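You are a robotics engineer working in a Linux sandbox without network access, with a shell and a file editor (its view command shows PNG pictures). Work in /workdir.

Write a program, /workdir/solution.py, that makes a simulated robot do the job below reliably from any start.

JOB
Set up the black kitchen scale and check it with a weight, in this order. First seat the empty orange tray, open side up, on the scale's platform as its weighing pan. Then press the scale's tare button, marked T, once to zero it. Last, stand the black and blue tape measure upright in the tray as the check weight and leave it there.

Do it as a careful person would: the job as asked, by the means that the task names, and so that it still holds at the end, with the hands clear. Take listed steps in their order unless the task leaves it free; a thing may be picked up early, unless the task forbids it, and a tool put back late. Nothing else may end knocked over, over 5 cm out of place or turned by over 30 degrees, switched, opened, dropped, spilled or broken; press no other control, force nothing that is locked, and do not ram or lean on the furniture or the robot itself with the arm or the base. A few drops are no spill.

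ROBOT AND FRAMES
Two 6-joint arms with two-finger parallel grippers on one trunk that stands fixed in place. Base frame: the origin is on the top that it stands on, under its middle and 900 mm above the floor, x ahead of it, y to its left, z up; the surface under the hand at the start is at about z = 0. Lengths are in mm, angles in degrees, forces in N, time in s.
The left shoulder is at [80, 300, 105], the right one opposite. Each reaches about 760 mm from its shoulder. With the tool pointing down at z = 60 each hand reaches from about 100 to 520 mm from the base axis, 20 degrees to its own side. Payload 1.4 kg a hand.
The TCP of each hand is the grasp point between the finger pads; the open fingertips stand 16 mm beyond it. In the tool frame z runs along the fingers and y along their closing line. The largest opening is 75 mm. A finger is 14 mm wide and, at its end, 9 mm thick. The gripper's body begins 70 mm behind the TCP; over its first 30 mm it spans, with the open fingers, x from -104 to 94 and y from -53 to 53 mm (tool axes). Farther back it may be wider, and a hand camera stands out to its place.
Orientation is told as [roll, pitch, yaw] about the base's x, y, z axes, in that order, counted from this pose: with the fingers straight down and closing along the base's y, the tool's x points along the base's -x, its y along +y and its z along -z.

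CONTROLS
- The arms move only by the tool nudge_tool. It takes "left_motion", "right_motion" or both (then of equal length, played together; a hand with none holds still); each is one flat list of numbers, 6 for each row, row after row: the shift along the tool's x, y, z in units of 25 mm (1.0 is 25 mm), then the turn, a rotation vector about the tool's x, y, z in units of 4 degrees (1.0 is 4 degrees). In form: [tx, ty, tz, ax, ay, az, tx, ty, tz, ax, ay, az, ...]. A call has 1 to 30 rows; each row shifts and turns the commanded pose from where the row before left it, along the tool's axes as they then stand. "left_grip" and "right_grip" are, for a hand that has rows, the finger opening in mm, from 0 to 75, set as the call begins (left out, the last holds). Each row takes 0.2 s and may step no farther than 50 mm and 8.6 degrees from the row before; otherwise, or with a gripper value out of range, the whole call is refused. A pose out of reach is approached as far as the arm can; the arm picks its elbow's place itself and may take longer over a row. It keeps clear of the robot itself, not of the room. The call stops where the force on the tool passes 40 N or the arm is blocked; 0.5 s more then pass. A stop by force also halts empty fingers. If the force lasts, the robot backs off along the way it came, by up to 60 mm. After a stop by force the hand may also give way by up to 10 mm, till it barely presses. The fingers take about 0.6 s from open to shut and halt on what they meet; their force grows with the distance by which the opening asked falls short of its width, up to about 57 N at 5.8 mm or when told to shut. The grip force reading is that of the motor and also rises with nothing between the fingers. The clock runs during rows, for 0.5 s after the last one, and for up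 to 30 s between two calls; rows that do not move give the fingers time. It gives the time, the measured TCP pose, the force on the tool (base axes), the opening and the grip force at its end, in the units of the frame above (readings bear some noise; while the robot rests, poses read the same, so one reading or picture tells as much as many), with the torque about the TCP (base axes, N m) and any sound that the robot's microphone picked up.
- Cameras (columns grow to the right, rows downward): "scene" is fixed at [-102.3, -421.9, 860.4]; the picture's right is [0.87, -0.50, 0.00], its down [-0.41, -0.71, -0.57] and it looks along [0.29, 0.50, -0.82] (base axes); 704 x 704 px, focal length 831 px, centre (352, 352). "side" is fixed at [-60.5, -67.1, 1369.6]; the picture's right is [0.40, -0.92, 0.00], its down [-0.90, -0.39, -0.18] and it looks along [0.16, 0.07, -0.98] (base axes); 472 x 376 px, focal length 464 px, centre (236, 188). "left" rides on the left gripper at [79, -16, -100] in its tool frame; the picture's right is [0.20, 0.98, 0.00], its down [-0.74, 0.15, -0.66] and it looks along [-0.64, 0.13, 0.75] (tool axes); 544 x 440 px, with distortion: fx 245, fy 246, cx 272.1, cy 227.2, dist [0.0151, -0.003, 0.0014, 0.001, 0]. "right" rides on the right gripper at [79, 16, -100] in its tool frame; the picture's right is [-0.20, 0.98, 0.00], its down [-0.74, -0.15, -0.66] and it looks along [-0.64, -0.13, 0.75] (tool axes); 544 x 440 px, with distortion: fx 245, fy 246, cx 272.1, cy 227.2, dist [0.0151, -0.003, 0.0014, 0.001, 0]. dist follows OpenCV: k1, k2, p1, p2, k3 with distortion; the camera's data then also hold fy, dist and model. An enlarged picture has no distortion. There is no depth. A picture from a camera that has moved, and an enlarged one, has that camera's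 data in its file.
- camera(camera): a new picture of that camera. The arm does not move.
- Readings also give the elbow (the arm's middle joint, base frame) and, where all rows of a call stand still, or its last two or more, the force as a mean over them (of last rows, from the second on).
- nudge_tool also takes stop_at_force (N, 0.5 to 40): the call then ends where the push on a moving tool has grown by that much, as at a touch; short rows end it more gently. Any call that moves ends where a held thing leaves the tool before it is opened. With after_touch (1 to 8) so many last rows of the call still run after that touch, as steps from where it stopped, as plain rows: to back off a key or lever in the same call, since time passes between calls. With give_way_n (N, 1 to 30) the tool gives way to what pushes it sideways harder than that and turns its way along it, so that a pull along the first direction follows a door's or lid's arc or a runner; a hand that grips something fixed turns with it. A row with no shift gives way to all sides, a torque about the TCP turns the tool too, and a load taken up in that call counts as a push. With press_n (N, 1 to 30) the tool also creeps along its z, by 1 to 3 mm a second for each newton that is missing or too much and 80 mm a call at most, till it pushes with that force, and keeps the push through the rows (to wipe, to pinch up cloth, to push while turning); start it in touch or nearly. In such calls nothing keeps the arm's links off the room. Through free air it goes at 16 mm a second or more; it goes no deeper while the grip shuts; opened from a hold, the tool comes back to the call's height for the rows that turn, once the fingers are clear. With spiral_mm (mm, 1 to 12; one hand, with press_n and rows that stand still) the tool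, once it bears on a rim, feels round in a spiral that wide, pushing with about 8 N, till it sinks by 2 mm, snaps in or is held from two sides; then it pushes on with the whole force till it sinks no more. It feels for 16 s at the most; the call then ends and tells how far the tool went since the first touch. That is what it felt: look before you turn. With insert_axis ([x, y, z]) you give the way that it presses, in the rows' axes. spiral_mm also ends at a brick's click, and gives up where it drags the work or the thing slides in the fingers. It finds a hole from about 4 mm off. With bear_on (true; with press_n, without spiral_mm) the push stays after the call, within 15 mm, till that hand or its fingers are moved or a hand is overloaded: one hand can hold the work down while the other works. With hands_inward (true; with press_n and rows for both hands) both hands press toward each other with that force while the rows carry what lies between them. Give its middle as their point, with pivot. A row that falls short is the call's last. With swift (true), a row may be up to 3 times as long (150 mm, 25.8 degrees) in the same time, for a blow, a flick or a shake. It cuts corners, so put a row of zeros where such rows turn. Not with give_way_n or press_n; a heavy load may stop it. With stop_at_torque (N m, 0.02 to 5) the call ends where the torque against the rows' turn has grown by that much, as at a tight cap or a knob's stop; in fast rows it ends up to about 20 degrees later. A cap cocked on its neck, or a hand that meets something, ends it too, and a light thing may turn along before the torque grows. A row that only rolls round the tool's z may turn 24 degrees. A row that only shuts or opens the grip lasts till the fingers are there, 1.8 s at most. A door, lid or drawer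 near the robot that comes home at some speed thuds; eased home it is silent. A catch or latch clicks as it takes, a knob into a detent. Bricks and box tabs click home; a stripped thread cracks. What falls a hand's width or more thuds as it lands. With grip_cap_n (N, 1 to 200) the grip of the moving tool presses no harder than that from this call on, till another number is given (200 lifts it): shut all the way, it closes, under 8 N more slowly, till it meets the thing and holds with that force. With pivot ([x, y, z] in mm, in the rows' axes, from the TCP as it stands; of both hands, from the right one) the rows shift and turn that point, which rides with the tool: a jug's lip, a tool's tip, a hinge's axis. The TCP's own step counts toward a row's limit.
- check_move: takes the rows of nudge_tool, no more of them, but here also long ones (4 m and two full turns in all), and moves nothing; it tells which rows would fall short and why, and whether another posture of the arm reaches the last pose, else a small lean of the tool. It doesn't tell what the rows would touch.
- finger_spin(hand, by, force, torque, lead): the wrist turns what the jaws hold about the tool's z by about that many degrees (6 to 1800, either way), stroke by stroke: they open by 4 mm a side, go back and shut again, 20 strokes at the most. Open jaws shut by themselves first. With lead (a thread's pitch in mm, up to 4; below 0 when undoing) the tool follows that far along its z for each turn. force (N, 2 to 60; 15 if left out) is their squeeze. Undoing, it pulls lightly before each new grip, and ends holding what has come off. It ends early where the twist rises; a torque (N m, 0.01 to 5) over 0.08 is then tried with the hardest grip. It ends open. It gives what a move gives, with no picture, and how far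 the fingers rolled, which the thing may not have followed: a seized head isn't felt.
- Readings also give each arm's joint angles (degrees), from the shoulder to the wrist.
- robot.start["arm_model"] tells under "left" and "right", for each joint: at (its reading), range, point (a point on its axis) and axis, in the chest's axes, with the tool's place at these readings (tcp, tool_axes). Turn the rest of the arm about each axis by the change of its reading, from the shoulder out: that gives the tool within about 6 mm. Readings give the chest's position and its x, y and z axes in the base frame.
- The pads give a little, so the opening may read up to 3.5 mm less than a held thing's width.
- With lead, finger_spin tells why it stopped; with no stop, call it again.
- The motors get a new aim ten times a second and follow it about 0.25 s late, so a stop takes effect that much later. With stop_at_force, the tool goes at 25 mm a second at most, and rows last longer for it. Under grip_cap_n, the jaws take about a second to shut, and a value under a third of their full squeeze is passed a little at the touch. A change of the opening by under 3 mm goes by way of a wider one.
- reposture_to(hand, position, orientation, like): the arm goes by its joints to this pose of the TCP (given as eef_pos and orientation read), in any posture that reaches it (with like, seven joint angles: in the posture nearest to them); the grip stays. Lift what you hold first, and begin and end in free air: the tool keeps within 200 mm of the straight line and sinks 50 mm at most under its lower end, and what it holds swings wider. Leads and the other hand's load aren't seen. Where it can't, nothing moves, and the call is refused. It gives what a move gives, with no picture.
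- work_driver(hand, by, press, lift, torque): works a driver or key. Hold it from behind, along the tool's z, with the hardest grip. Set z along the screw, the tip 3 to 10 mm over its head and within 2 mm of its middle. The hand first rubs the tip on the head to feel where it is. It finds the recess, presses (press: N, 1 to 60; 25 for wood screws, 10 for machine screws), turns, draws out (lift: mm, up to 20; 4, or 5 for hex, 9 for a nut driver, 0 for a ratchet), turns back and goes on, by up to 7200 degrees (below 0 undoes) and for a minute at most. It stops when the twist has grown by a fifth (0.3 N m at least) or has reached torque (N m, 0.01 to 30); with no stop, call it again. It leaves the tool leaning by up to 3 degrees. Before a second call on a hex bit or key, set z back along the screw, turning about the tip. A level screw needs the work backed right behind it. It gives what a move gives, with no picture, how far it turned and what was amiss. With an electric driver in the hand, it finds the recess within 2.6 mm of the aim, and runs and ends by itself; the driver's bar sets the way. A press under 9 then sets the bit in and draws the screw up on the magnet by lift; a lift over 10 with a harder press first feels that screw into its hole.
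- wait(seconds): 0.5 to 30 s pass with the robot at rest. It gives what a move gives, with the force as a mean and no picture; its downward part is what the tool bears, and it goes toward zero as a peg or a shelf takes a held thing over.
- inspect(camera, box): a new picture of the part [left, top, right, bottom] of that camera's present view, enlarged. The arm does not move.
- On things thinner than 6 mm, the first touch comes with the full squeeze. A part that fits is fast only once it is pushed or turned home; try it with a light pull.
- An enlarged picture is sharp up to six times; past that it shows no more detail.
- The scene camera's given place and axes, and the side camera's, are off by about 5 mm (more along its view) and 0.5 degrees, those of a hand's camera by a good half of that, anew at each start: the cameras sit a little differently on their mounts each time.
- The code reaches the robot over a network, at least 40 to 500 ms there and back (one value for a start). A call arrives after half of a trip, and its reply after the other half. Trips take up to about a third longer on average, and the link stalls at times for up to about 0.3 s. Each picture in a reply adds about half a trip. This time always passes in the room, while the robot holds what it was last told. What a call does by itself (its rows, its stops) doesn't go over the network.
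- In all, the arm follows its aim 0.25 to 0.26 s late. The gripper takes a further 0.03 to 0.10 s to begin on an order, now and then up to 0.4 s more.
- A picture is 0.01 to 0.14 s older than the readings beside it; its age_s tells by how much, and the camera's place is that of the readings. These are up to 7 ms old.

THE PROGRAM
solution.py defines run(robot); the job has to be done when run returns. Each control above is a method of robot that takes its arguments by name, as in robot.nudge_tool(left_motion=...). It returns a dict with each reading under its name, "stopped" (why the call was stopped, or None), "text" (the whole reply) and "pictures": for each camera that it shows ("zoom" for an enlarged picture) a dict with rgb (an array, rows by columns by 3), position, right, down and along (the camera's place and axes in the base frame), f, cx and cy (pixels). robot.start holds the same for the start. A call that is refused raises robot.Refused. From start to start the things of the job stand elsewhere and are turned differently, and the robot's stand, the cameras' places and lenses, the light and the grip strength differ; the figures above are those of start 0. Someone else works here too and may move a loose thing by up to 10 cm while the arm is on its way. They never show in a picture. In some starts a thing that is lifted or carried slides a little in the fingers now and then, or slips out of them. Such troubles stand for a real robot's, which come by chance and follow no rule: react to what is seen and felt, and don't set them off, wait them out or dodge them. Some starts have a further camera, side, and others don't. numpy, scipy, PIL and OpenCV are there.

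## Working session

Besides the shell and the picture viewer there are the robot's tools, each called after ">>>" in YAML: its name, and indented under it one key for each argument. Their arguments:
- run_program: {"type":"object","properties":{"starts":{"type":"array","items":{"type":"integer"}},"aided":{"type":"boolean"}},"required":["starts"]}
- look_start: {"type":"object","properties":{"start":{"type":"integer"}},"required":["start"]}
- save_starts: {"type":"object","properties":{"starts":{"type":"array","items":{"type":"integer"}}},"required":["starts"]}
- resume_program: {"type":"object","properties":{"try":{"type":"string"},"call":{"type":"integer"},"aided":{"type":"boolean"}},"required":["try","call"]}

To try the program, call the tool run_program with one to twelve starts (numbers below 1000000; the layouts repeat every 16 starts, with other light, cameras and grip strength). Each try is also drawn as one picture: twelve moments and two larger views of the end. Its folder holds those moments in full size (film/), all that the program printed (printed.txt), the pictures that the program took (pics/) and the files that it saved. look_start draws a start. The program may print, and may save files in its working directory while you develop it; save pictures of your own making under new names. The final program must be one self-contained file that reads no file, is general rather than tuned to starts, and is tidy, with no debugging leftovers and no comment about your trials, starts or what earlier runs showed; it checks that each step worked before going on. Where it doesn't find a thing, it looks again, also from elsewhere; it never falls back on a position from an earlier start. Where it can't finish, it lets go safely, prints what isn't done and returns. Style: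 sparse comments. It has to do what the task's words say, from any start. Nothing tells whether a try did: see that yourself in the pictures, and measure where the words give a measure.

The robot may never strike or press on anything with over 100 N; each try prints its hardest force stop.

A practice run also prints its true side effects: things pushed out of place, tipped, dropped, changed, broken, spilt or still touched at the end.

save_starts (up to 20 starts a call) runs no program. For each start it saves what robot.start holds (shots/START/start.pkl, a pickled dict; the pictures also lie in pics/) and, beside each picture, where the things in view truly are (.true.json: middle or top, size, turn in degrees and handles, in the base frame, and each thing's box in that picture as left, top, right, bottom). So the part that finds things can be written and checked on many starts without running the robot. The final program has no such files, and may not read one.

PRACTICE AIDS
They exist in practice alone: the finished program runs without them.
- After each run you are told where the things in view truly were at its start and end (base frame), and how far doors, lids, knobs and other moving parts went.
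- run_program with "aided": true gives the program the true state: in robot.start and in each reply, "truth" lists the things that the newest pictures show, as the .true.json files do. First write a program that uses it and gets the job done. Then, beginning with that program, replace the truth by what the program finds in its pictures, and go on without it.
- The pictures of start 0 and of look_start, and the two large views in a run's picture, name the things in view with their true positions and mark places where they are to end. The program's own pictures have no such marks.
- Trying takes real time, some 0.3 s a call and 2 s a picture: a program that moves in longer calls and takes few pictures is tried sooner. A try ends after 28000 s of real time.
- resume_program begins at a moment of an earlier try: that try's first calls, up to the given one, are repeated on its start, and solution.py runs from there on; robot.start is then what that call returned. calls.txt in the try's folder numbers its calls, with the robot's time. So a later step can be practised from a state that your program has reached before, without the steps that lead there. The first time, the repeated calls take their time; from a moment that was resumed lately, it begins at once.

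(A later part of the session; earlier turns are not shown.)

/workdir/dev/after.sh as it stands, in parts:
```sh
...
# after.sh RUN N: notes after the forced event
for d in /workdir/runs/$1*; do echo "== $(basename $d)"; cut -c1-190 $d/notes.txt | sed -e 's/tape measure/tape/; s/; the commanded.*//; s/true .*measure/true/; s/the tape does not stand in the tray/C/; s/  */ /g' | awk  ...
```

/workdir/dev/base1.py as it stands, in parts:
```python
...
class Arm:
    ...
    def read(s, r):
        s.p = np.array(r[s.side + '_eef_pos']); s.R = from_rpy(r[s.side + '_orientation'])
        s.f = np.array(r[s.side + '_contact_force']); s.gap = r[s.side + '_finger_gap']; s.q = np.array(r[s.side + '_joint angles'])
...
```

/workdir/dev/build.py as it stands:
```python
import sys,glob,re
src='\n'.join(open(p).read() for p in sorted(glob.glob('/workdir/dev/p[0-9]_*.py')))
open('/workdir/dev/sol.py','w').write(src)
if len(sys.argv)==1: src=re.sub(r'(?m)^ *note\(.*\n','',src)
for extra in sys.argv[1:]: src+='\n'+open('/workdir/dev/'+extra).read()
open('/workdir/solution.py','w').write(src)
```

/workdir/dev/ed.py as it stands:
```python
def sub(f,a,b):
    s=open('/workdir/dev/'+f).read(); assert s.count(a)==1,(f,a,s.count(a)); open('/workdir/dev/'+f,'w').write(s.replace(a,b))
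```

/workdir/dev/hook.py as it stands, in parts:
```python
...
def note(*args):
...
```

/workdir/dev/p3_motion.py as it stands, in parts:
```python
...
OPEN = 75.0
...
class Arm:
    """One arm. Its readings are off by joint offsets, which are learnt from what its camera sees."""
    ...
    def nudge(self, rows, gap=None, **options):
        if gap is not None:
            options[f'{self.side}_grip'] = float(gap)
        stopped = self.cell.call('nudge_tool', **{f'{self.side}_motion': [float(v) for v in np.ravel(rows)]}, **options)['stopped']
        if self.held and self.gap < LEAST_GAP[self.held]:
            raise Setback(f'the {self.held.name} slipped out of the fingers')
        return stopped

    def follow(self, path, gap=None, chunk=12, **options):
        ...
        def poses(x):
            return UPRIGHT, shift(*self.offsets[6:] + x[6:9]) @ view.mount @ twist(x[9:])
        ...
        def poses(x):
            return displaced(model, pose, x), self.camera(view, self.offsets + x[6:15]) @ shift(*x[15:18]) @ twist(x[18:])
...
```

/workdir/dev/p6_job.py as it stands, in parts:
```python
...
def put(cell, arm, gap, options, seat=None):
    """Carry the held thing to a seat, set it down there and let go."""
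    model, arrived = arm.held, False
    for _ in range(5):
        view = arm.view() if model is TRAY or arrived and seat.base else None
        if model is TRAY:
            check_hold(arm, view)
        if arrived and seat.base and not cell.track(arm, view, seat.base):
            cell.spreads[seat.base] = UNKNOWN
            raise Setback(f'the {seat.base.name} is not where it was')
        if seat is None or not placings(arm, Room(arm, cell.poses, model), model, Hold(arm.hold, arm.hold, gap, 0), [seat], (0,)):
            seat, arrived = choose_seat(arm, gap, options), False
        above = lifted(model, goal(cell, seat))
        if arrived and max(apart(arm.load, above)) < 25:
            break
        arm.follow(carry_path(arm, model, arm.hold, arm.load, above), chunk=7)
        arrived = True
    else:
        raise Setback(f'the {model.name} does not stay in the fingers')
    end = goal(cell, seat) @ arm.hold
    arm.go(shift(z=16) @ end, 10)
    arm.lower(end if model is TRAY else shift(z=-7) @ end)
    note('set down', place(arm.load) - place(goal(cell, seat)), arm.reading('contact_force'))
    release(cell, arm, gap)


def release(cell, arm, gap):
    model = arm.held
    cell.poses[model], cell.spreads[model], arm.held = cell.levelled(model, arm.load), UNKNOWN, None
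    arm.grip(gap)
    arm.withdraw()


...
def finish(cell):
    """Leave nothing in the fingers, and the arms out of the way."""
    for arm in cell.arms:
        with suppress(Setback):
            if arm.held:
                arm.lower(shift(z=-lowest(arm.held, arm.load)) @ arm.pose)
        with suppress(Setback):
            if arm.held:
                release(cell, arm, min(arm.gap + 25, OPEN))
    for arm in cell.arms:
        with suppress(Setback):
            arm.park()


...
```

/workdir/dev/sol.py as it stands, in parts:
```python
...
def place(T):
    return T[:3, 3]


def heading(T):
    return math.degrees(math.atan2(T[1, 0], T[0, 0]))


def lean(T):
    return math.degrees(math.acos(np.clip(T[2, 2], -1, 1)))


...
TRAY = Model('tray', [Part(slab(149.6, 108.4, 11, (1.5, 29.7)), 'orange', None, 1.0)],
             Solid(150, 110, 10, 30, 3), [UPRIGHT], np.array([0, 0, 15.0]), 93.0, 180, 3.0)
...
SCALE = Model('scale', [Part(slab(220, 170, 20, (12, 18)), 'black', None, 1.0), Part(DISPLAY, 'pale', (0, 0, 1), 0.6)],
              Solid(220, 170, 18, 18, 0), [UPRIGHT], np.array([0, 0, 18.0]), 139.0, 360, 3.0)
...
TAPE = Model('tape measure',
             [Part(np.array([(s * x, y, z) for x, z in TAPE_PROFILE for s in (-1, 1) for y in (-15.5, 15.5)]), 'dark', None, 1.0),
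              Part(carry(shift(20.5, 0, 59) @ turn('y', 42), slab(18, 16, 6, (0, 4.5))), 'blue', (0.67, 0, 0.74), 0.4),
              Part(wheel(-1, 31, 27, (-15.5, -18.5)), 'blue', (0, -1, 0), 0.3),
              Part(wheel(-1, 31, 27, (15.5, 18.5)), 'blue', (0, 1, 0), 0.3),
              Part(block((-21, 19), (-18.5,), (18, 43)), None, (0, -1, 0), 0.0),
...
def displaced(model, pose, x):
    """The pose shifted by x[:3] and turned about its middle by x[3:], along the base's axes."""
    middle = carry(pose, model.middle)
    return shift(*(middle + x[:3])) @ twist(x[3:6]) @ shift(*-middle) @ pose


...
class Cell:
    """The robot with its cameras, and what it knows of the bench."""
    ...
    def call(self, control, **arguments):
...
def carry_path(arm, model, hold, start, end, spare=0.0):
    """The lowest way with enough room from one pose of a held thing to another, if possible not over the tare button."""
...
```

View /workdir/tmp/a.png

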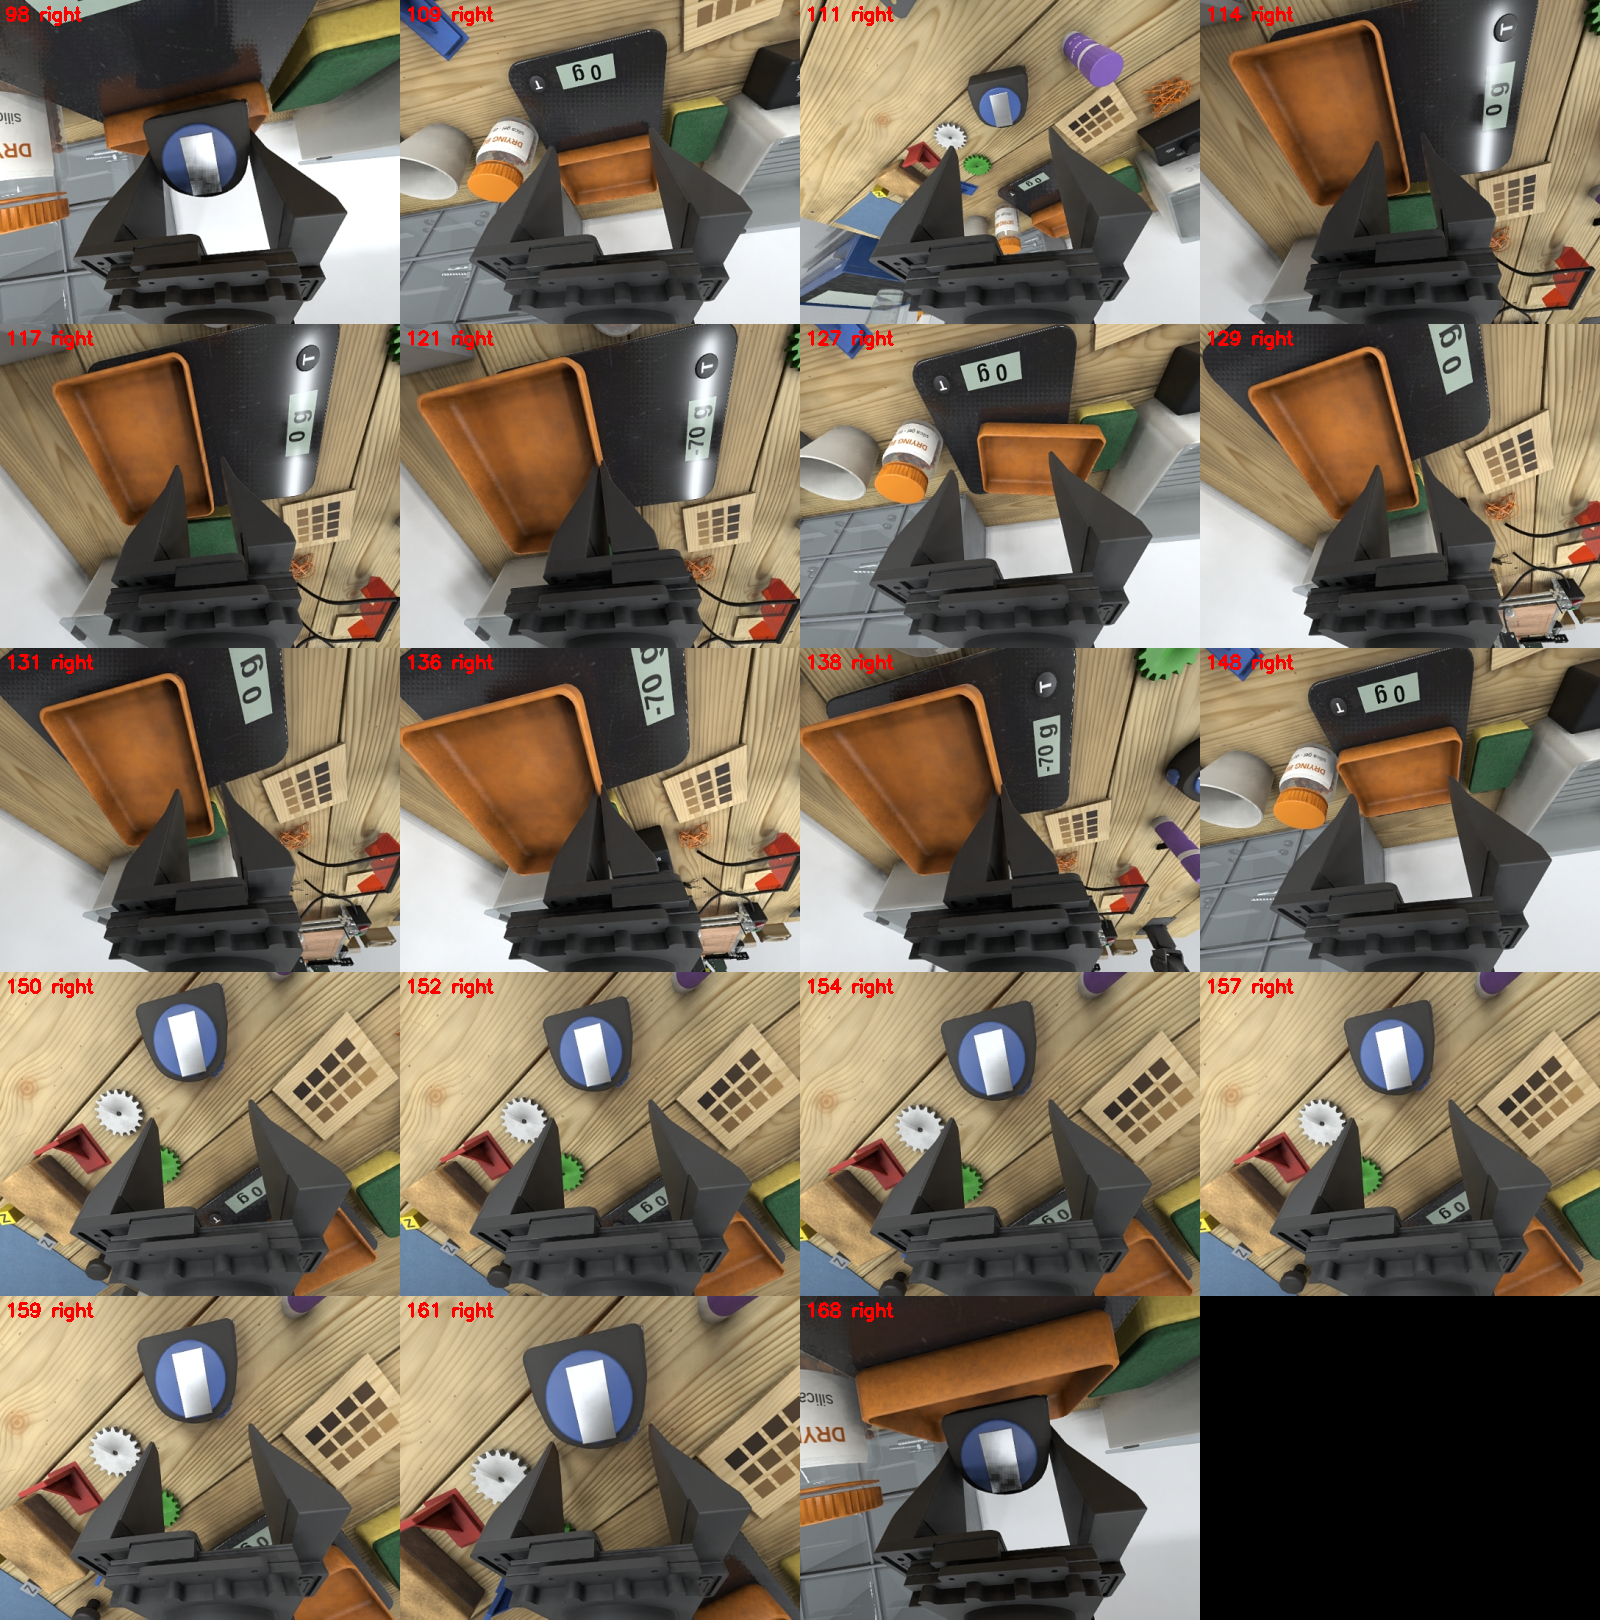

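```bash
cd /workdir/dev; cat > e.py <<'E'
from ed import sub
sub('p3_motion.py',"options[f'{self.side}_grip'] = float(gap)","options[f'{self.side}_grip'] = float(min(gap, OPEN))")
sub('p6_job.py',"release(cell, arm, min(arm.gap + 25, OPEN))","release(cell, arm, arm.gap + 25)")
sub('p6_job.py',"""        arm.follow(carry_path(arm, model, arm.hold, arm.load, above), chunk=7)
""","""        # The wrist sags anew as it tilts, so such a way is corrected more often.
        arm.follow(carry_path(arm, model, arm.hold, arm.load, above), chunk=7 if abs(lean(above) - lean(arm.load)) < 25 else 2)
""")
E
python3 e.py
cat > exp5.py <<'E'

import os
_EXP = {}
def _mode(cell):
    if 'mode' not in _EXP:
        k = int(cell.robot.start['pictures']['scene']['rgb'].sum())
        _EXP['rng'] = np.random.default_rng(k)
        p = '/workdir/tmp/modes.txt'
        try:
            ms = open(p).read().split(); open(p, 'w').write(' '.join(ms[1:])); _EXP['mode'] = ms[0]
        except Exception as e:
            note('no file', repr(e)); _EXP['mode'] = 'ABCDEG'[k % 6]
        note('MODE', _EXP['mode'], os.getcwd())
    return _EXP['mode']
def _once(cell, m):
    if m in _mode(cell) and m not in _EXP:
        _EXP[m] = 1
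        return True
def _corrupt(cell, model, d):
    a = _EXP['rng'].uniform(0, 6.28)
    cell.poses[model] = displaced(model, cell.poses[model], np.array([d * np.cos(a), d * np.sin(a), 0, 0, 0, _EXP['rng'].uniform(-25, 25)]))
    note('DROP corrupt', model, place(cell.poses[model]), heading(cell.poses[model]))
_nudge = Arm.nudge
def _dropper(self, rows, gap=None, **options):
    if self.held is TRAY:
        _EXP['n'] = _EXP.get('n', 0) + 1
        if _EXP['n'] == 1 and _once(self.cell, 'A') or _EXP['n'] == 2 and _once(self.cell, 'B') or _EXP['n'] == 3 and _once(self.cell, 'b'):
            _nudge(self, rows, gap, **options)
            note('DROP', place(self.load))
            self.cell.call('nudge_tool', **{f'{self.side}_motion': [0.0] * 6, f'{self.side}_grip': 20.0})
            return _nudge(self, np.zeros((3, 6)), 0)
    return _nudge(self, rows, gap, **options)
Arm.nudge = _dropper
_move = move
def move(cell, model, options):
    if model is TRAY and _once(cell, 'C'): _corrupt(cell, TRAY, 100)
    if model is TAPE and _once(cell, 'D'): _corrupt(cell, TAPE, 100)
    if model is TRAY and _once(cell, 'E'): _corrupt(cell, SCALE, 70)
    if model is TAPE and _once(cell, 'F'): _corrupt(cell, TRAY, 40)
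    return _move(cell, model, options)
_init = Cell.__init__
def _init2(self, robot):
    _init(self, robot)
    if _once(self, 'G'): self.cameras = ['scene']; note('DROP no side')
Cell.__init__ = _init2
E
python3 build.py hook.py exp5.py; echo "AG BG bG CG DG EG" > /workdir/tmp/modes.txt
```

```text
(no output)
```

>>> run_program:
  starts: [160,161,163,164,167,171]
  aided: true

```text
start 160: the program ran to its end; ended at 322 s after 99 calls; force stops 0; side effects: none; picture: runs/021_start160/film.png
truly, at the start (base frame, mm): printed tray middle [219.0, 134.0, 15.0], turned 7.0 degrees; kitchen scale pan top [498.0, 70.0, 18.0], turned -90.0 degrees; kitchen scale tare button middle [394.0, 15.0, 19.0], slid to -0.0 (shut 0.0, open 2.0); tape measure middle [60.0, -126.0, 33.0], turned 47.0 degrees; dryer heat dial middle [432.0, 300.0, 57.0], turned to 0.0 degrees (shut 0.0, open 180.0); failed print middle [370.0, 303.0, 9.0], turned -90.0 degrees; printed knob middle [350.0, -175.0, 13.0], turned 132.0 degrees; printed block middle [450.0, -250.0, 18.0], turned -90.0 degrees; printed cup middle [450.0, -150.0, 38.0], turned -90.0 degrees; scorched coaster middle [350.0, 215.0, 3.0], turned -82.0 degrees; dryer start button middle [435.0, 430.0, 53.0], slid to -0.0 (shut 0.0, open 2.0); printed cube middle [270.0, -185.0, 10.0], turned 95.0 degrees; glass cleaner bottle middle [480.0, -370.0, 112.0], turned 110.0 degrees; sponge middle [510.0, 198.0, 16.0]; glue stick cap middle [230.0, 230.0, 79.0], turned -90.0 degrees; spool dryer middle [559.0, 360.0, 46.0], turned -90.0 degrees
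truly, at the end (base frame, mm): printed tray middle [498.0, 71.0, 33.0], turned -90.0 degrees; kitchen scale pan top [498.0, 70.0, 18.0], turned -90.0 degrees; kitchen scale tare button middle [394.0, 15.0, 19.0], slid to -0.0 (shut 0.0, open 2.0); tape measure middle [504.0, 74.0, 55.0], turned -165.0 degrees; pair of laser goggles middle [299.0, 414.0, 25.0], turned -86.0 degrees; plywood coaster middle [225.0, 530.0, 3.0], turned -87.0 degrees; clip lever middle [201.0, 287.0, 10.0], turned to -0.0 degrees (shut 0.0, open 35.0); glue stick cap middle [230.0, 230.0, 79.0], turned -90.0 degrees; binder clip middle [201.0, 284.0, 5.0], turned 10.0 degrees; engraver mains cord middle [322.0, 611.0, 21.0]; cleaning cloth middle [298.0, -322.0, 1.0]; glue stick middle [230.0, 230.0, 39.0], turned -90.0 degrees; clip lever middle [387.0, 499.0, 10.0], turned to -0.0 degrees (shut 0.0, open 35.0); binder clip middle [384.0, 497.0, 5.0], turned -60.0 degrees; dryer start button middle [435.0, 430.0, 53.0], slid to -0.0 (shut 0.0, open 2.0); engraver power switch middle [237.0, 705.0, 52.0], turned to -12.0 degrees (shut -12.0, open 12.0)
truly, parts that move: kitchen scale tare button slides from 0 (shut) to 2 (open) mm: -0 at the start, -0 to -0 on the way, -0 at the end; dryer heat dial turns from 0 (shut) to 180 (open) degrees: 0 at the start, 0 to 0 on the way, 0 at the end; dryer start button slides from 0 (shut) to 2 (open) mm: -0 at the start, -0 to -0 on the way, -0 at the end; glass cleaner bottle trigger turns from 0 (shut) to 20 (open) degrees: -0 at the start, -0 to -0 on the way, -0 at the end; clip lever turns from 0 (shut) to 35 (open) degrees: -0 at the start, -0 to -0 on the way, -0 at the end; engraver power switch turns from -12 (shut) to 12 (open) degrees: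 -12 at the start, -12 to -12 on the way, -12 at the end; clip lever turns from 0 (shut) to 35 (open) degrees: -0 at the start, -0 to -0 on the way, -0 at the end; clip lever turns from 0 (shut) to 35 (open) degrees: -0 at the start, -0 to -0 on the way, -0 at the end
Setback: no way found to move the tray.
Done.

start 161: the program ran to its end; ended at 255 s after 100 calls; force stops 0; side effects: none; picture: runs/021_start161/film.png
truly, at the start (base frame, mm): printed tray middle [240.0, 59.0, 15.0], turned 0.0 degrees; kitchen scale pan top [498.0, 20.0, 18.0], turned -90.0 degrees; kitchen scale tare button middle [394.0, -35.0, 19.0], slid to -0.0 (shut 0.0, open 2.0); tape measure middle [82.0, -82.0, 33.0], turned -35.0 degrees; dryer heat dial middle [432.0, 250.0, 57.0], turned to 0.0 degrees (shut 0.0, open 180.0); dryer start button middle [435.0, 380.0, 53.0], slid to -0.0 (shut 0.0, open 2.0); printed block middle [450.0, -300.0, 18.0], turned -90.0 degrees; failed print middle [370.0, 253.0, 9.0], turned -90.0 degrees; printed knob middle [350.0, -225.0, 13.0], turned 132.0 degrees; printed cup middle [450.0, -200.0, 38.0], turned -90.0 degrees; glass cleaner bottle middle [480.0, -420.0, 112.0], turned 110.0 degrees; spool dryer middle [559.0, 310.0, 46.0], turned -90.0 degrees; cleaning cloth middle [298.0, -372.0, 1.0]; glass cleaner bottle trigger middle [490.0, -449.0, 180.0], turned to -0.0 degrees (shut 0.0, open 20.0); printed cube middle [270.0, -235.0, 10.0], turned 95.0 degrees; pair of laser goggles middle [299.0, 364.0, 25.0], turned -86.0 degrees
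truly, at the end (base frame, mm): printed tray middle [499.0, 21.0, 33.0], turned -90.0 degrees; kitchen scale pan top [498.0, 20.0, 18.0], turned -90.0 degrees; kitchen scale tare button middle [394.0, -35.0, 19.0], slid to -0.0 (shut 0.0, open 2.0); tape measure middle [505.0, 19.0, 55.0], turned -165.0 degrees; plywood coaster middle [225.0, 480.0, 3.0], turned -87.0 degrees; pair of laser goggles middle [299.0, 364.0, 25.0], turned -86.0 degrees; engraver power switch middle [237.0, 655.0, 52.0], turned to -12.0 degrees (shut -12.0, open 12.0); engraver mains cord middle [322.0, 561.0, 21.0]; cleaning cloth middle [298.0, -372.0, 1.0]; clip lever middle [387.0, 449.0, 10.0], turned to -0.0 degrees (shut 0.0, open 35.0); binder clip middle [384.0, 447.0, 5.0], turned -60.0 degrees; clip lever middle [201.0, 237.0, 10.0], turned to -0.0 degrees (shut 0.0, open 35.0); binder clip middle [201.0, 234.0, 5.0], turned 10.0 degrees; dryer start button middle [435.0, 380.0, 53.0], slid to -0.0 (shut 0.0, open 2.0); glue stick cap middle [230.0, 180.0, 79.0], turned -90.0 degrees; printed cube middle [210.0, -235.0, 10.0], turned 58.0 degrees
truly, parts that move: kitchen scale tare button slides from 0 (shut) to 2 (open) mm: -0 at the start, -0 to -0 on the way, -0 at the end; dryer heat dial turns from 0 (shut) to 180 (open) degrees: 0 at the start, 0 to 0 on the way, 0 at the end; dryer start button slides from 0 (shut) to 2 (open) mm: -0 at the start, -0 to -0 on the way, -0 at the end; glass cleaner bottle trigger turns from 0 (shut) to 20 (open) degrees: -0 at the start, -0 to -0 on the way, -0 at the end; engraver power switch turns from -12 (shut) to 12 (open) degrees: -12 at the start, -12 to -12 on the way, -12 at the end; clip lever turns from 0 (shut) to 35 (open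) degrees: -0 at the start, -0 to -0 on the way, -0 at the end; engraver start button slides from 0 (shut) to 2 (open) mm: -0 at the start, -0 to -0 on the way, -0 at the end; clip lever turns from 0 (shut) to 35 (open) degrees: -0 at the start, -0 to -0 on the way, -0 at the end
Setback: the tray slipped out of the fingers.
Setback: the tape measure slipped out of the fingers.
Done.

start 163: the program ran to its end; ended at 196 s after 86 calls; force stops 0; side effects: none; picture: runs/021_start163/film.png
truly, at the start (base frame, mm): printed tray middle [240.0, 109.0, 15.0], turned 0.0 degrees; kitchen scale pan top [498.0, 70.0, 18.0], turned -90.0 degrees; kitchen scale tare button middle [394.0, 15.0, 19.0], slid to -0.0 (shut 0.0, open 2.0); tape measure middle [121.0, -117.0, 33.0], turned -158.0 degrees; dryer heat dial middle [432.0, 300.0, 57.0], turned to 0.0 degrees (shut 0.0, open 180.0); failed print middle [370.0, 303.0, 9.0], turned -90.0 degrees; printed knob middle [350.0, -175.0, 13.0], turned 132.0 degrees; printed block middle [450.0, -250.0, 18.0], turned -90.0 degrees; printed cup middle [450.0, -150.0, 38.0], turned -90.0 degrees; dryer start button middle [435.0, 430.0, 53.0], slid to -0.0 (shut 0.0, open 2.0); scorched coaster middle [350.0, 215.0, 3.0], turned -82.0 degrees; printed cube middle [270.0, -185.0, 10.0], turned 95.0 degrees; glass cleaner bottle middle [480.0, -370.0, 112.0], turned 110.0 degrees; lid middle [460.0, -50.0, 94.0], turned -90.0 degrees; glue stick cap middle [230.0, 230.0, 79.0], turned -90.0 degrees; sponge middle [510.0, 198.0, 16.0]
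truly, at the end (base frame, mm): printed tray middle [501.0, 72.0, 33.0], turned -91.0 degrees; kitchen scale pan top [498.0, 70.0, 18.0], turned -90.0 degrees; kitchen scale tare button middle [394.0, 15.0, 19.0], slid to -0.0 (shut 0.0, open 2.0); tape measure middle [505.0, 74.0, 55.0], turned 13.0 degrees; pair of laser goggles middle [299.0, 414.0, 25.0], turned -86.0 degrees; clip lever middle [201.0, 287.0, 10.0], turned to -0.0 degrees (shut 0.0, open 35.0); binder clip middle [201.0, 284.0, 5.0], turned 10.0 degrees; glue stick cap middle [230.0, 230.0, 79.0], turned -90.0 degrees; cleaning cloth middle [298.0, -322.0, 1.0]; binder clip middle [384.0, 497.0, 5.0], turned -60.0 degrees; glue stick middle [230.0, 230.0, 39.0], turned -90.0 degrees; glass cleaner bottle trigger middle [490.0, -399.0, 180.0], turned to -0.0 degrees (shut 0.0, open 20.0); failed print middle [370.0, 303.0, 9.0], turned -90.0 degrees; glass cleaner bottle middle [480.0, -370.0, 112.0], turned 110.0 degrees; dryer heat dial middle [432.0, 300.0, 57.0], turned to 0.0 degrees (shut 0.0, open 180.0); printed cube middle [210.0, -185.0, 10.0], turned 58.0 degrees
truly, parts that move: kitchen scale tare button slides from 0 (shut) to 2 (open) mm: -0 at the start, -0 to -0 on the way, -0 at the end; dryer heat dial turns from 0 (shut) to 180 (open) degrees: 0 at the start, 0 to 0 on the way, 0 at the end; dryer start button slides from 0 (shut) to 2 (open) mm: -0 at the start, -0 to -0 on the way, -0 at the end; glass cleaner bottle trigger turns from 0 (shut) to 20 (open) degrees: -0 at the start, -0 to -0 on the way, -0 at the end; clip lever turns from 0 (shut) to 35 (open) degrees: -0 at the start, -0 to -0 on the way, -0 at the end; clip lever turns from 0 (shut) to 35 (open) degrees: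 -0 at the start, -0 to -0 on the way, -0 at the end; clip lever turns from 0 (shut) to 35 (open) degrees: -0 at the start, -0 to -0 on the way, -0 at the end; middle left small parts cabinet drawer slides from 0 (shut) to 125 (open) mm: 0 at the start, 0 to 0 on the way, 0 at the end
Setback: the tray slipped out of the fingers.
Done.

start 164: the program ran to its end; ended at 523 s after 163 calls; force stops 0; side effects: none; picture: runs/021_start164/film.png
truly, at the start (base frame, mm): printed tray middle [190.0, 109.0, 15.0], turned 0.0 degrees; kitchen scale pan top [448.0, 70.0, 18.0], turned -90.0 degrees; kitchen scale tare button middle [344.0, 15.0, 19.0], slid to -0.0 (shut 0.0, open 2.0); tape measure middle [26.0, -139.0, 33.0], turned -18.0 degrees; dryer heat dial middle [382.0, 300.0, 57.0], turned to 0.0 degrees (shut 0.0, open 180.0); printed block middle [400.0, -250.0, 18.0], turned -90.0 degrees; printed cup middle [400.0, -150.0, 38.0], turned -90.0 degrees; failed print middle [320.0, 303.0, 9.0], turned -90.0 degrees; printed knob middle [300.0, -175.0, 13.0], turned 132.0 degrees; glass cleaner bottle middle [430.0, -370.0, 112.0], turned 110.0 degrees; dryer lid middle [533.0, 360.0, 98.0], turned to -0.0 degrees (shut 0.0, open 100.0); dryer start button middle [385.0, 430.0, 53.0], slid to -0.0 (shut 0.0, open 2.0); spool dryer middle [509.0, 360.0, 46.0], turned -90.0 degrees; sponge middle [460.0, 198.0, 16.0]; lid middle [410.0, -50.0, 94.0], turned -90.0 degrees; scorched coaster middle [300.0, 215.0, 3.0], turned -82.0 degrees
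truly, at the end (base frame, mm): printed tray middle [449.0, 73.0, 33.0], turned -90.0 degrees; kitchen scale pan top [448.0, 70.0, 18.0], turned -90.0 degrees; kitchen scale tare button middle [344.0, 15.0, 19.0], slid to -0.0 (shut 0.0, open 2.0); tape measure middle [451.0, 74.0, 55.0], turned 16.0 degrees; pair of laser goggles middle [249.0, 414.0, 25.0], turned -86.0 degrees; plywood coaster middle [175.0, 530.0, 3.0], turned -87.0 degrees; clip lever middle [337.0, 499.0, 10.0], turned to -0.0 degrees (shut 0.0, open 35.0); cleaning cloth middle [248.0, -322.0, 1.0]; binder clip middle [334.0, 497.0, 5.0], turned -60.0 degrees; glass cleaner bottle trigger middle [440.0, -399.0, 180.0], turned to -0.0 degrees (shut 0.0, open 20.0); clip lever middle [151.0, 287.0, 10.0], turned to -0.0 degrees (shut 0.0, open 35.0); glue stick cap middle [180.0, 230.0, 79.0], turned -90.0 degrees; binder clip middle [151.0, 284.0, 5.0], turned 10.0 degrees; glass cleaner bottle middle [430.0, -370.0, 112.0], turned 110.0 degrees; glue stick middle [180.0, 230.0, 39.0], turned -90.0 degrees; failed print middle [320.0, 303.0, 9.0], turned -90.0 degrees
truly, parts that move: kitchen scale tare button slides from 0 (shut) to 2 (open) mm: -0 at the start, -0 to -0 on the way, -0 at the end; dryer heat dial turns from 0 (shut) to 180 (open) degrees: 0 at the start, 0 to 0 on the way, 0 at the end; dryer lid turns from 0 (shut) to 100 (open) degrees: -0 at the start, -0 to -0 on the way, -0 at the end; dryer start button slides from 0 (shut) to 2 (open) mm: -0 at the start, -0 to -0 on the way, -0 at the end; glass cleaner bottle trigger turns from 0 (shut) to 20 (open) degrees: -0 at the start, -0 to -0 on the way, -0 at the end; clip lever turns from 0 (shut) to 35 (open) degrees: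 -0 at the start, -0 to -0 on the way, -0 at the end; clip lever turns from 0 (shut) to 35 (open) degrees: -0 at the start, -0 to -0 on the way, -0 at the end; clip lever turns from 0 (shut) to 35 (open) degrees: -0 at the start, -0 to -0 on the way, -0 at the end
Setback: the scale is not where it was.
Done.

start 167: the program ran to its end; ended at 205 s after 88 calls; force stops 0; side effects: none; picture: runs/021_start167/film.png
truly, at the start (base frame, mm): printed tray middle [212.0, -369.0, 15.0], turned -177.0 degrees; kitchen scale pan top [498.0, -430.0, 18.0], turned -90.0 degrees; kitchen scale tare button middle [394.0, -485.0, 19.0], slid to -0.0 (shut 0.0, open 2.0); tape measure middle [-10.0, -550.0, 33.0], turned 166.0 degrees; engraver start button middle [238.0, 270.0, 53.0], slid to -0.0 (shut 0.0, open 2.0); printed bracket middle [220.0, -545.0, 20.0], turned -16.0 degrees; laser head middle [441.0, 265.0, 147.0], slid to -0.0 (shut 0.0, open 310.0); engraver power switch middle [237.0, 205.0, 52.0], turned to -12.0 degrees (shut -12.0, open 12.0); printed gear middle [220.0, -475.0, 4.0], turned -90.0 degrees; sanding block middle [240.0, -620.0, 15.0], turned -10.0 degrees; printed cube middle [210.0, -685.0, 10.0], turned 58.0 degrees; printed gear middle [295.0, -490.0, 4.0], turned -53.0 degrees; printed bracket middle [325.0, -565.0, 20.0], turned 21.0 degrees; engraver gantry middle [452.0, 436.0, 117.0], slid to -0.0 (shut -80.0, open 110.0); printed cube middle [270.0, -685.0, 10.0], turned 95.0 degrees; engraver mains cord middle [322.0, 111.0, 21.0]
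truly, at the end (base frame, mm): printed tray middle [497.0, -426.0, 33.0], turned 90.0 degrees; kitchen scale pan top [498.0, -430.0, 18.0], turned -90.0 degrees; kitchen scale tare button middle [394.0, -485.0, 19.0], slid to -0.0 (shut 0.0, open 2.0); tape measure middle [501.0, -423.0, 55.0], turned 15.0 degrees; printed gear middle [220.0, -475.0, 4.0], turned -90.0 degrees; printed bracket middle [220.0, -545.0, 20.0], turned -16.0 degrees; printed gear middle [295.0, -490.0, 4.0], turned -53.0 degrees; glue stick cap middle [230.0, -270.0, 79.0], turned -90.0 degrees; sanding block middle [240.0, -620.0, 15.0], turned -10.0 degrees; engraver start button middle [238.0, 270.0, 53.0], slid to -0.0 (shut 0.0, open 2.0); printed bracket middle [325.0, -565.0, 20.0], turned 21.0 degrees; glue stick middle [230.0, -270.0, 39.0], turned -90.0 degrees; engraver gantry middle [452.0, 436.0, 117.0], slid to -0.0 (shut -80.0, open 110.0); printed cube middle [210.0, -685.0, 10.0], turned 58.0 degrees; printed cube middle [270.0, -685.0, 10.0], turned 95.0 degrees; engraver power switch middle [237.0, 205.0, 52.0], turned to -12.0 degrees (shut -12.0, open 12.0)
truly, parts that move: kitchen scale tare button slides from 0 (shut) to 2 (open) mm: -0 at the start, -0 to -0 on the way, -0 at the end; engraver start button slides from 0 (shut) to 2 (open) mm: -0 at the start, -0 to -0 on the way, -0 at the end; laser head slides from 0 (shut) to 310 (open) mm: -0 at the start, -0 to -0 on the way, -0 at the end; engraver power switch turns from -12 (shut) to 12 (open) degrees: -12 at the start, -12 to -12 on the way, -12 at the end; engraver gantry slides from -80 (shut) to 110 (open) mm: -0 at the start, -0 to -0 on the way, -0 at the end; dryer heat dial turns from 0 (shut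) to 180 (open) degrees: 0 at the start, 0 to 0 on the way, 0 at the end; clip lever turns from 0 (shut) to 35 (open) degrees: -0 at the start, -0 to -0 on the way, -0 at the end; middle left small parts cabinet drawer slides from 0 (shut) to 125 (open) mm: 0 at the start, 0 to 0 on the way, 0 at the end
Setback: the tape measure slipped out of the fingers.
Done.

start 171: the program ran to its end; ended at 322 s after 182 calls; force stops 0; side effects: none; picture: runs/021_start171/film.png
truly, at the start (base frame, mm): printed tray middle [240.0, 159.0, 15.0], turned 0.0 degrees; kitchen scale pan top [498.0, 120.0, 18.0], turned -90.0 degrees; kitchen scale tare button middle [394.0, 65.0, 19.0], slid to -0.0 (shut 0.0, open 2.0); tape measure middle [83.0, -7.0, 33.0], turned -84.0 degrees; dryer heat dial middle [432.0, 350.0, 57.0], turned to 0.0 degrees (shut 0.0, open 180.0); failed print middle [370.0, 353.0, 9.0], turned -90.0 degrees; scorched coaster middle [350.0, 265.0, 3.0], turned -82.0 degrees; cleaning cloth middle [298.0, -272.0, 1.0]; sponge middle [510.0, 248.0, 16.0]; glue stick cap middle [230.0, 280.0, 79.0], turned -90.0 degrees; glass cleaner bottle middle [480.0, -320.0, 112.0], turned 110.0 degrees; glue stick middle [230.0, 280.0, 39.0], turned -90.0 degrees; dryer start button middle [435.0, 480.0, 53.0], slid to -0.0 (shut 0.0, open 2.0); glass cleaner bottle trigger middle [490.0, -349.0, 180.0], turned to -0.0 degrees (shut 0.0, open 20.0); spool dryer middle [559.0, 410.0, 46.0], turned -90.0 degrees; printed cube middle [270.0, -135.0, 10.0], turned 95.0 degrees
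truly, at the end (base frame, mm): printed tray middle [511.0, 111.0, 33.0], turned 92.0 degrees; kitchen scale pan top [498.0, 120.0, 18.0], turned -90.0 degrees; kitchen scale tare button middle [394.0, 65.0, 19.0], slid to -0.0 (shut 0.0, open 2.0); tape measure middle [83.0, -7.0, 33.0], turned -84.0 degrees; pair of laser goggles middle [299.0, 464.0, 25.0], turned -86.0 degrees; glue stick cap middle [230.0, 280.0, 79.0], turned -90.0 degrees; clip lever middle [201.0, 337.0, 10.0], turned to -0.0 degrees (shut 0.0, open 35.0); plywood coaster middle [225.0, 580.0, 3.0], turned -87.0 degrees; binder clip middle [201.0, 334.0, 5.0], turned 10.0 degrees; glue stick middle [230.0, 280.0, 39.0], turned -90.0 degrees; dryer start button middle [435.0, 480.0, 53.0], slid to -0.0 (shut 0.0, open 2.0); failed print middle [370.0, 353.0, 9.0], turned -90.0 degrees; clip lever middle [387.0, 549.0, 10.0], turned to -0.0 degrees (shut 0.0, open 35.0); binder clip middle [384.0, 547.0, 5.0], turned -60.0 degrees; dryer heat dial middle [432.0, 350.0, 57.0], turned to 0.0 degrees (shut 0.0, open 180.0); engraver mains cord middle [322.0, 661.0, 21.0]
truly, parts that move: kitchen scale tare button slides from 0 (shut) to 2 (open) mm: -0 at the start, -0 to -0 on the way, -0 at the end; dryer heat dial turns from 0 (shut) to 180 (open) degrees: 0 at the start, 0 to 0 on the way, 0 at the end; dryer start button slides from 0 (shut) to 2 (open) mm: -0 at the start, -0 to -0 on the way, -0 at the end; glass cleaner bottle trigger turns from 0 (shut) to 20 (open) degrees: -0 at the start, -0 to -0 on the way, -0 at the end; clip lever turns from 0 (shut) to 35 (open) degrees: -0 at the start, -0 to -0 on the way, -0 at the end; clip lever turns from 0 (shut) to 35 (open) degrees: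 -0 at the start, -0 to -0 on the way, -0 at the end; clip lever turns from 0 (shut) to 35 (open) degrees: -0 at the start, -0 to -0 on the way, -0 at the end; dryer lid turns from 0 (shut) to 100 (open) degrees: -0 at the start, -0 to -0 on the way, -0 at the end
Setback: the tray slipped out of the fingers.
Setback: the scale is not where it was.
Setback: the scale is not where it was.
Setback: the scale is not where it was.
Setback: the scale is not where it was.
Setback: the scale is not where it was.
Not done: the scale is not zeroed; the tape measure does not stand in the tray.
```

```bash
cd /workdir/dev; grep -E 'MODE|no file' ../runs/021*/notes.txt | cut -c1-150; cut -c1-170 ../runs/021_start171/notes.txt | sed -e 's/tape measure/tape/; s/; the commanded.*//; s/ measure \[.*//; s/  */ /g' | grep -vE 'jar|glue|mount|ring' | awk '{k=$2 $3 $4 $5 $6 $7 $8} $2!="true" || k!=l {print} $2=="true" {l=k}' | head -64
```

```text
../runs/021_start160/notes.txt:[1] MODE CG /workdir/runs/021_start160
../runs/021_start161/notes.txt:[1] MODE bG /workdir/runs/021_start161
../runs/021_start163/notes.txt:[1] MODE AG /workdir/runs/021_start163
../runs/021_start164/notes.txt:[1] MODE EG /workdir/runs/021_start164
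../runs/021_start167/notes.txt:[1] MODE DG /workdir/runs/021_start167
../runs/021_start171/notes.txt:[1] MODE BG /workdir/runs/021_start171
[1] MODE BG /workdir/runs/021_start171
[1] DROP no side
[4] true ed tray [240, 159, 15] 0 0 ale pan [498, 120, 18] -90 
[9] fixed scene scale 0.72 sup 0.60 len 371/144 at [480.7 122. -0. ] yaw 0.4 lean 0.1
[10] fixed scene tray 0.87 sup 0.97 len 471/0 at [240.2 160.3 -0. ] yaw 0.2 lean 0.1
[11] fixed scene tape 0.67 sup 0.61 len 96/0 at [ 86.1 -11.1 0. ] yaw 97.9 lean 0.0
[12] fixed scene tape 0.58 sup 0.00 len 0/0 at [-19. -24.5 0. ] yaw 144.0 lean 0.0
[13] fixed scene tape 0.53 sup 0.24 len 67/6 at [46.9 16.7 17. ] yaw 57.1 lean 90.0
[16] hand left scale 8.43 sup 0.94 len 638/176 at [476.9 122. -0.1] yaw 0.3 lean 0.5
[16] state ['the tray is not seated on the platform', 'the scale is not zeroed', 'the tape does not stand in the tray'] [-251.1 39.6 -15.9]
[16] plan left tray 24.74 25.00 hold [ -0. -53. 31.] yaw -0 tilt 10 gap 32.0 seat [14.5 0. 18. ] -90 0
[18] hand left tray 1.48 sup 0.91 len 449/0 at [240. 159.1 -0.1] yaw 0.3 lean 0.1
[21] hand left tray 3.19 sup 0.93 len 468/0 at [238.4 158.3 0.1] yaw 0.3 lean 0.1
[24] gripped 2.30 [ -1.3 -52.2 32.2]
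[26] true ed tray [240, 162, 72] 0 2 ale pan [498, 120, 18] -90 
[26] held left tray [ 1.6 3.1 -0.7 -1.7 -0.7 0.1] gap 2.4 sup 0.89 len 312/0 at [238.1 162.1 58.7] yaw 0.4 lean 1.9
[27] DROP [336.7 159.7 59.9]
[29] SETBACK the tray slipped out of the fingers
[33] true ed tray [329, 164, 27] -34 8 ale pan [498, 120, 18] -90 
[33] hand left tray 7.87 sup 0.95 len 472/0 at [312.4 172.1 0.1] yaw -33.5 lean 0.2
[33] state ['the tray is not seated on the platform', 'the scale is not zeroed', 'the tape does not stand in the tray'] [-178.8 51.1 -16.4]
[33] plan left tray 26.27 22.57 hold [ 0. 53. 31.] yaw 0 tilt -0 gap 32.0 seat [14.5 0. 18. ] 90 0
[35] hand left tray 1.79 sup 0.96 len 396/0 at [311.7 172.6 0. ] yaw -34.1 lean 0.2
[37] hand left tray 3.67 sup 0.80 len 311/0 at [310.9 172.1 -0.1] yaw -33.0 lean 0.3
[40] gripped 2.10 [ 1.1 51.9 32.7]
[42] true ed tray [327, 164, 86] -34 7 ale pan [498, 120, 18] -90 
[42] held left tray [-0.6 -2.2 -3.4 1. -3.5 0.9] gap 2.1 sup 0.99 len 250/0 at [311.4 168.6 60. ] yaw -33.9 lean 3.8
[47] true ed tray [506, 109, 87] 90 2 ale pan [498, 120, 18] -90 
[47] held left tray [-1.6 0.7 3.4 -0.8 -0.1 0. ] gap 2.1 sup 1.00 len 268/0 at [490. 123.8 54.7] yaw 90.4 lean 0.4
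[47] hand left scale 3.94 sup 0.42 len 90/74 at [476.1 122.7 -0. ] yaw 0.1 lean 0.0
[47] SETBACK the scale is not where it was
[48] held left tray [ 0.1 0.2 0.2 -0. -0. -0. ] gap 2.1 sup 0.99 len 268/0 at [489.8 123.7 54.5] yaw 90.4 lean 0.4
[48] seat [310.9 172.1 -0.1] -32.99 0.25
[53] true ed tray [327, 166, 82] -33 3 ale pan [498, 120, 18] -90 
[53] held left tray [ 2.2 -1.5 2.7 0.2 -0.2 0.1] gap 2.1 sup 0.99 len 273/0 at [310. 172.1 55.9] yaw -33.0 lean 0.4
[57] set down [-1. 0.4 3.6] [-0.2, 0.2, 5.7]
[61] true ed tray [329, 165, 28] -33 8 ale pan [498, 120, 18] -90 
[61] hand left scale 4.96 sup 0.93 len 378/81 at [474.9 129.2 -0.1] yaw 0.9 lean 0.1
[63] hand left tray 6.99 sup 0.96 len 432/0 at [311. 172.3 0.1] yaw -32.3 lean 0.1
[63] state ['the tray is not seated on the platform', 'the scale is not zeroed', 'the tape does not stand in the tray'] [-177.7 45.6 -17.7]
[63] plan left tray 25.14 18.79 hold [ 0. 53. 31.] yaw 0 tilt -0 gap 32.0 seat [14.5 0. 18. ] 90 0
[65] hand left tray 1.41 sup 0.98 len 384/0 at [310.3 173. 0. ] yaw -32.6 lean 0.2
[68] hand left tray 1.17 sup 0.85 len 317/0 at [309.9 173.4 -0. ] yaw -32.7 lean 0.2
[70] gripped 1.90 [ 0.7 53.1 31.6]
[72] true ed tray [325, 168, 85] -35 7 ale pan [498, 120, 18] -90 
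[72] held left tray [ 0.3 -0.8 -1.9 0.5 -2.3 1.1] gap 1.9 sup 0.99 len 248/0 at [309.2 172.6 58.3] yaw -33.9 lean 2.6
[77] true ed tray [504, 116, 93] 90 3 ale pan [498, 120, 18] -90 
[77] held left tray [-0.7 0.4 2.9 -0.3 -0.4 -0.2] gap 1.9 sup 0.99 len 258/0 at [486.9 129.1 54.9] yaw 90.6 lean 0.6
[77] hand left scale 3.43 sup 0.39 len 84/78 at [474.2 129.2 -0. ] yaw 1.1 lean 0.0
[77] SETBACK the scale is not where it was
[78] true ed tray [505, 116, 93] 90 3 ale pan [498, 120, 18] -90 
[78] held left tray [-0.2 -0.2 0.2 0.2 0. -0.1] gap 1.9 sup 1.00 len 257/0 at [487.3 129.4 54.9] yaw 90.7 lean 0.5
[78] seat [309.9 173.4 -0. ] -32.74 0.19
[83] true ed tray [326, 168, 84] -33 5 ale pan [498, 120, 18] -90 
[83] held left tray [ 1.8 -1.1 2.8 -0.2 -0.5 0.3] gap 1.9 sup 1.00 len 268/0 at [307.9 173.3 54.9] yaw -32.7 lean 0.6
[88] set down [-0.5 -0. 1.2] [-2.0, 1.0, 2.6]
[92] true ed tray [330, 167, 28] -34 8 ale pan [498, 120, 18] -90 
[92] hand left scale 5.10 sup 0.96 len 369/44 at [473.6 127. -0. ] yaw 2.1 lean 0.1
[94] hand left tray 6.60 sup 0.97 len 426/0 at [305.5 175.4 0.1] yaw -32.7 lean 0.1
[94] state ['the tray is not seated on the platform', 'the scale is not zeroed', 'the tape does not stand in the tray'] [-180.7 54.5 -18.1]
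[94] plan left tray 26.56 23.54 hold [ 0. 53. 31.] yaw 0 tilt -0 gap 32.0 seat [14.5 0. 18. ] 90 0
[96] hand left tray 0.59 sup 0.98 len 416/0 at [305.5 175.5 -0. ] yaw -33.0 lean 0.1
[98] hand left tray 1.14 sup 0.96 len 365/0 at [305.3 175.4 -0.1] yaw -33.1 lean 0.2
[100] gripped 1.60 [ 0.1 53.9 30.4]
```

```bash
cd /workdir/dev; for s in 161 167 163 160; do echo == $s;  grep -E 'SETB|! [^N]|DROP|gripped|true|thud' ../runs/021_start$s/notes.txt | sed -e 's/tape measure/tape/; s/; the commanded.*//; s/ale pan [^m]*//; s/  */ /g' | awk '{k=$0; sub(/^[^ ]* /,"",k)} $2!="true" || k!=l {print} $2=="true" {l=k}' | cut -c1-120; done
```

```text
== 161
[1] DROP no side
[4] true ed tray [240, 59, 15] 0 0 measure [82, -82, 33] -35 1
[20] gripped 1.80 [ -0.8 -54.5 33. ]
[22] true ed tray [240, 60, 71] -1 0 measure [82, -82, 33] -35 1
[24] DROP [430.2 34.7 58.2]
[26] SETBACK the tray slipped out of the fingers
[30] true ed tray [430, 40, 33] -64 0 measure [82, -82, 33] -35 1
[37] gripped 1.50 [ 0.1 -53.1 32.2]
[39] true ed tray [430, 41, 69] -63 0 measure [82, -82, 33] -35 1
[41] true ed tray [498, 23, 79] -90 1 measure [82, -82, 33] -35 1
[51] true ed tray [497, 21, 33] -90 0 measure [82, -82, 33] -35 1
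[74] gripped 31.50 [ 1.7 -0.2 43.4]
[76] ! stopped in row 6 (right hand): the held thing left the tool
[76] SETBACK the tape slipped out of the fingers
[80] true ed tray [497, 21, 33] -90 0 measure [105, -58, 33] -52 1
[87] gripped 31.60 [ 0.8 1.8 42.1]
[92] true ed tray [497, 21, 33] -90 0 measure [494, 9, 86] -166 4
[99] true ed tray [499, 21, 33] -90 0 measure [505, 19, 55] -165 1
== 167
[1] DROP no side
[4] true ed tray [212, -369, 15] -177 0 measure [-10, -550, 33] 166 1
[15] true ed tray [188, -388, 15] -177 0 measure [-10, -550, 33] 166 1
[23] gripped 1.90 [ -0.5 -52.7 30.8]
[25] true ed tray [191, -389, 75] -177 1 measure [-10, -550, 33] 166 1
[29] true ed tray [502, -425, 62] 90 2 measure [-10, -550, 33] 166 1
[38] true ed tray [496, -426, 33] 90 0 measure [-10, -550, 33] 166 1
[48] DROP corrupt tape [-117.3 -522.8 0. ] 142.38
[60] gripped 31.30 [-0.6 -0.7 43.1]
[61] SETBACK the tape slipped out of the fingers
[65] true ed tray [496, -426, 33] 90 0 measure [-10, -551, 33] 166 1
[73] gripped 31.50 [ 0.6 -0.7 43.9]
[81] true ed tray [496, -426, 33] 90 0 measure [499, -429, 90] 12 0
[88] true ed tray [497, -426, 33] 90 0 measure [501, -423, 55] 15 1
== 163
[1] DROP no side
[4] true ed tray [240, 109, 15] 0 0 measure [121, -117, 33] -158 1
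[22] gripped 1.80 [ 1.8 -52.3 29.9]
[23] DROP [241.8 108.8 56.5]
[25] SETBACK the tray slipped out of the fingers
[29] true ed tray [240, 111, 15] 0 0 measure [121, -117, 33] -158 1
[36] gripped 2.00 [ 0.1 -53.4 32.1]
[38] true ed tray [241, 112, 70] -1 0 measure [121, -117, 33] -158 1
[42] true ed tray [496, 69, 73] -90 1 measure [121, -117, 33] -158 1
[52] true ed tray [500, 72, 33] -91 0 measure [121, -117, 33] -158 1
[70] gripped 31.70 [ 0. 0.6 44.9]
[77] true ed tray [500, 72, 33] -91 0 measure [503, 65, 102] 12 1
[85] true ed tray [501, 72, 33] -91 0 measure [505, 74, 55] 13 1
== 160
[1] DROP no side
[4] true ed tray [219, 134, 15] 7 0 measure [60, -126, 33] 47 1
[19] DROP corrupt tray [294.7 210.2 0.1] 175.72
[19] SETBACK no way found to move the tray
[27] gripped 1.80 [-0.7 53. 30.3]
[29] true ed tray [219, 135, 71] 8 0 measure [60, -126, 33] 47 1
[33] true ed tray [497, 68, 81] -90 2 measure [60, -126, 33] 47 1
[40] true ed tray [498, 71, 33] -90 0 measure [60, -126, 33] 47 1
[84] gripped 31.40 [ 0.1 0.7 44.7]
[90] true ed tray [498, 71, 33] -90 0 measure [493, 67, 109] -166 2
[98] true ed tray [498, 71, 33] -90 0 measure [504, 74, 55] -165 1
```

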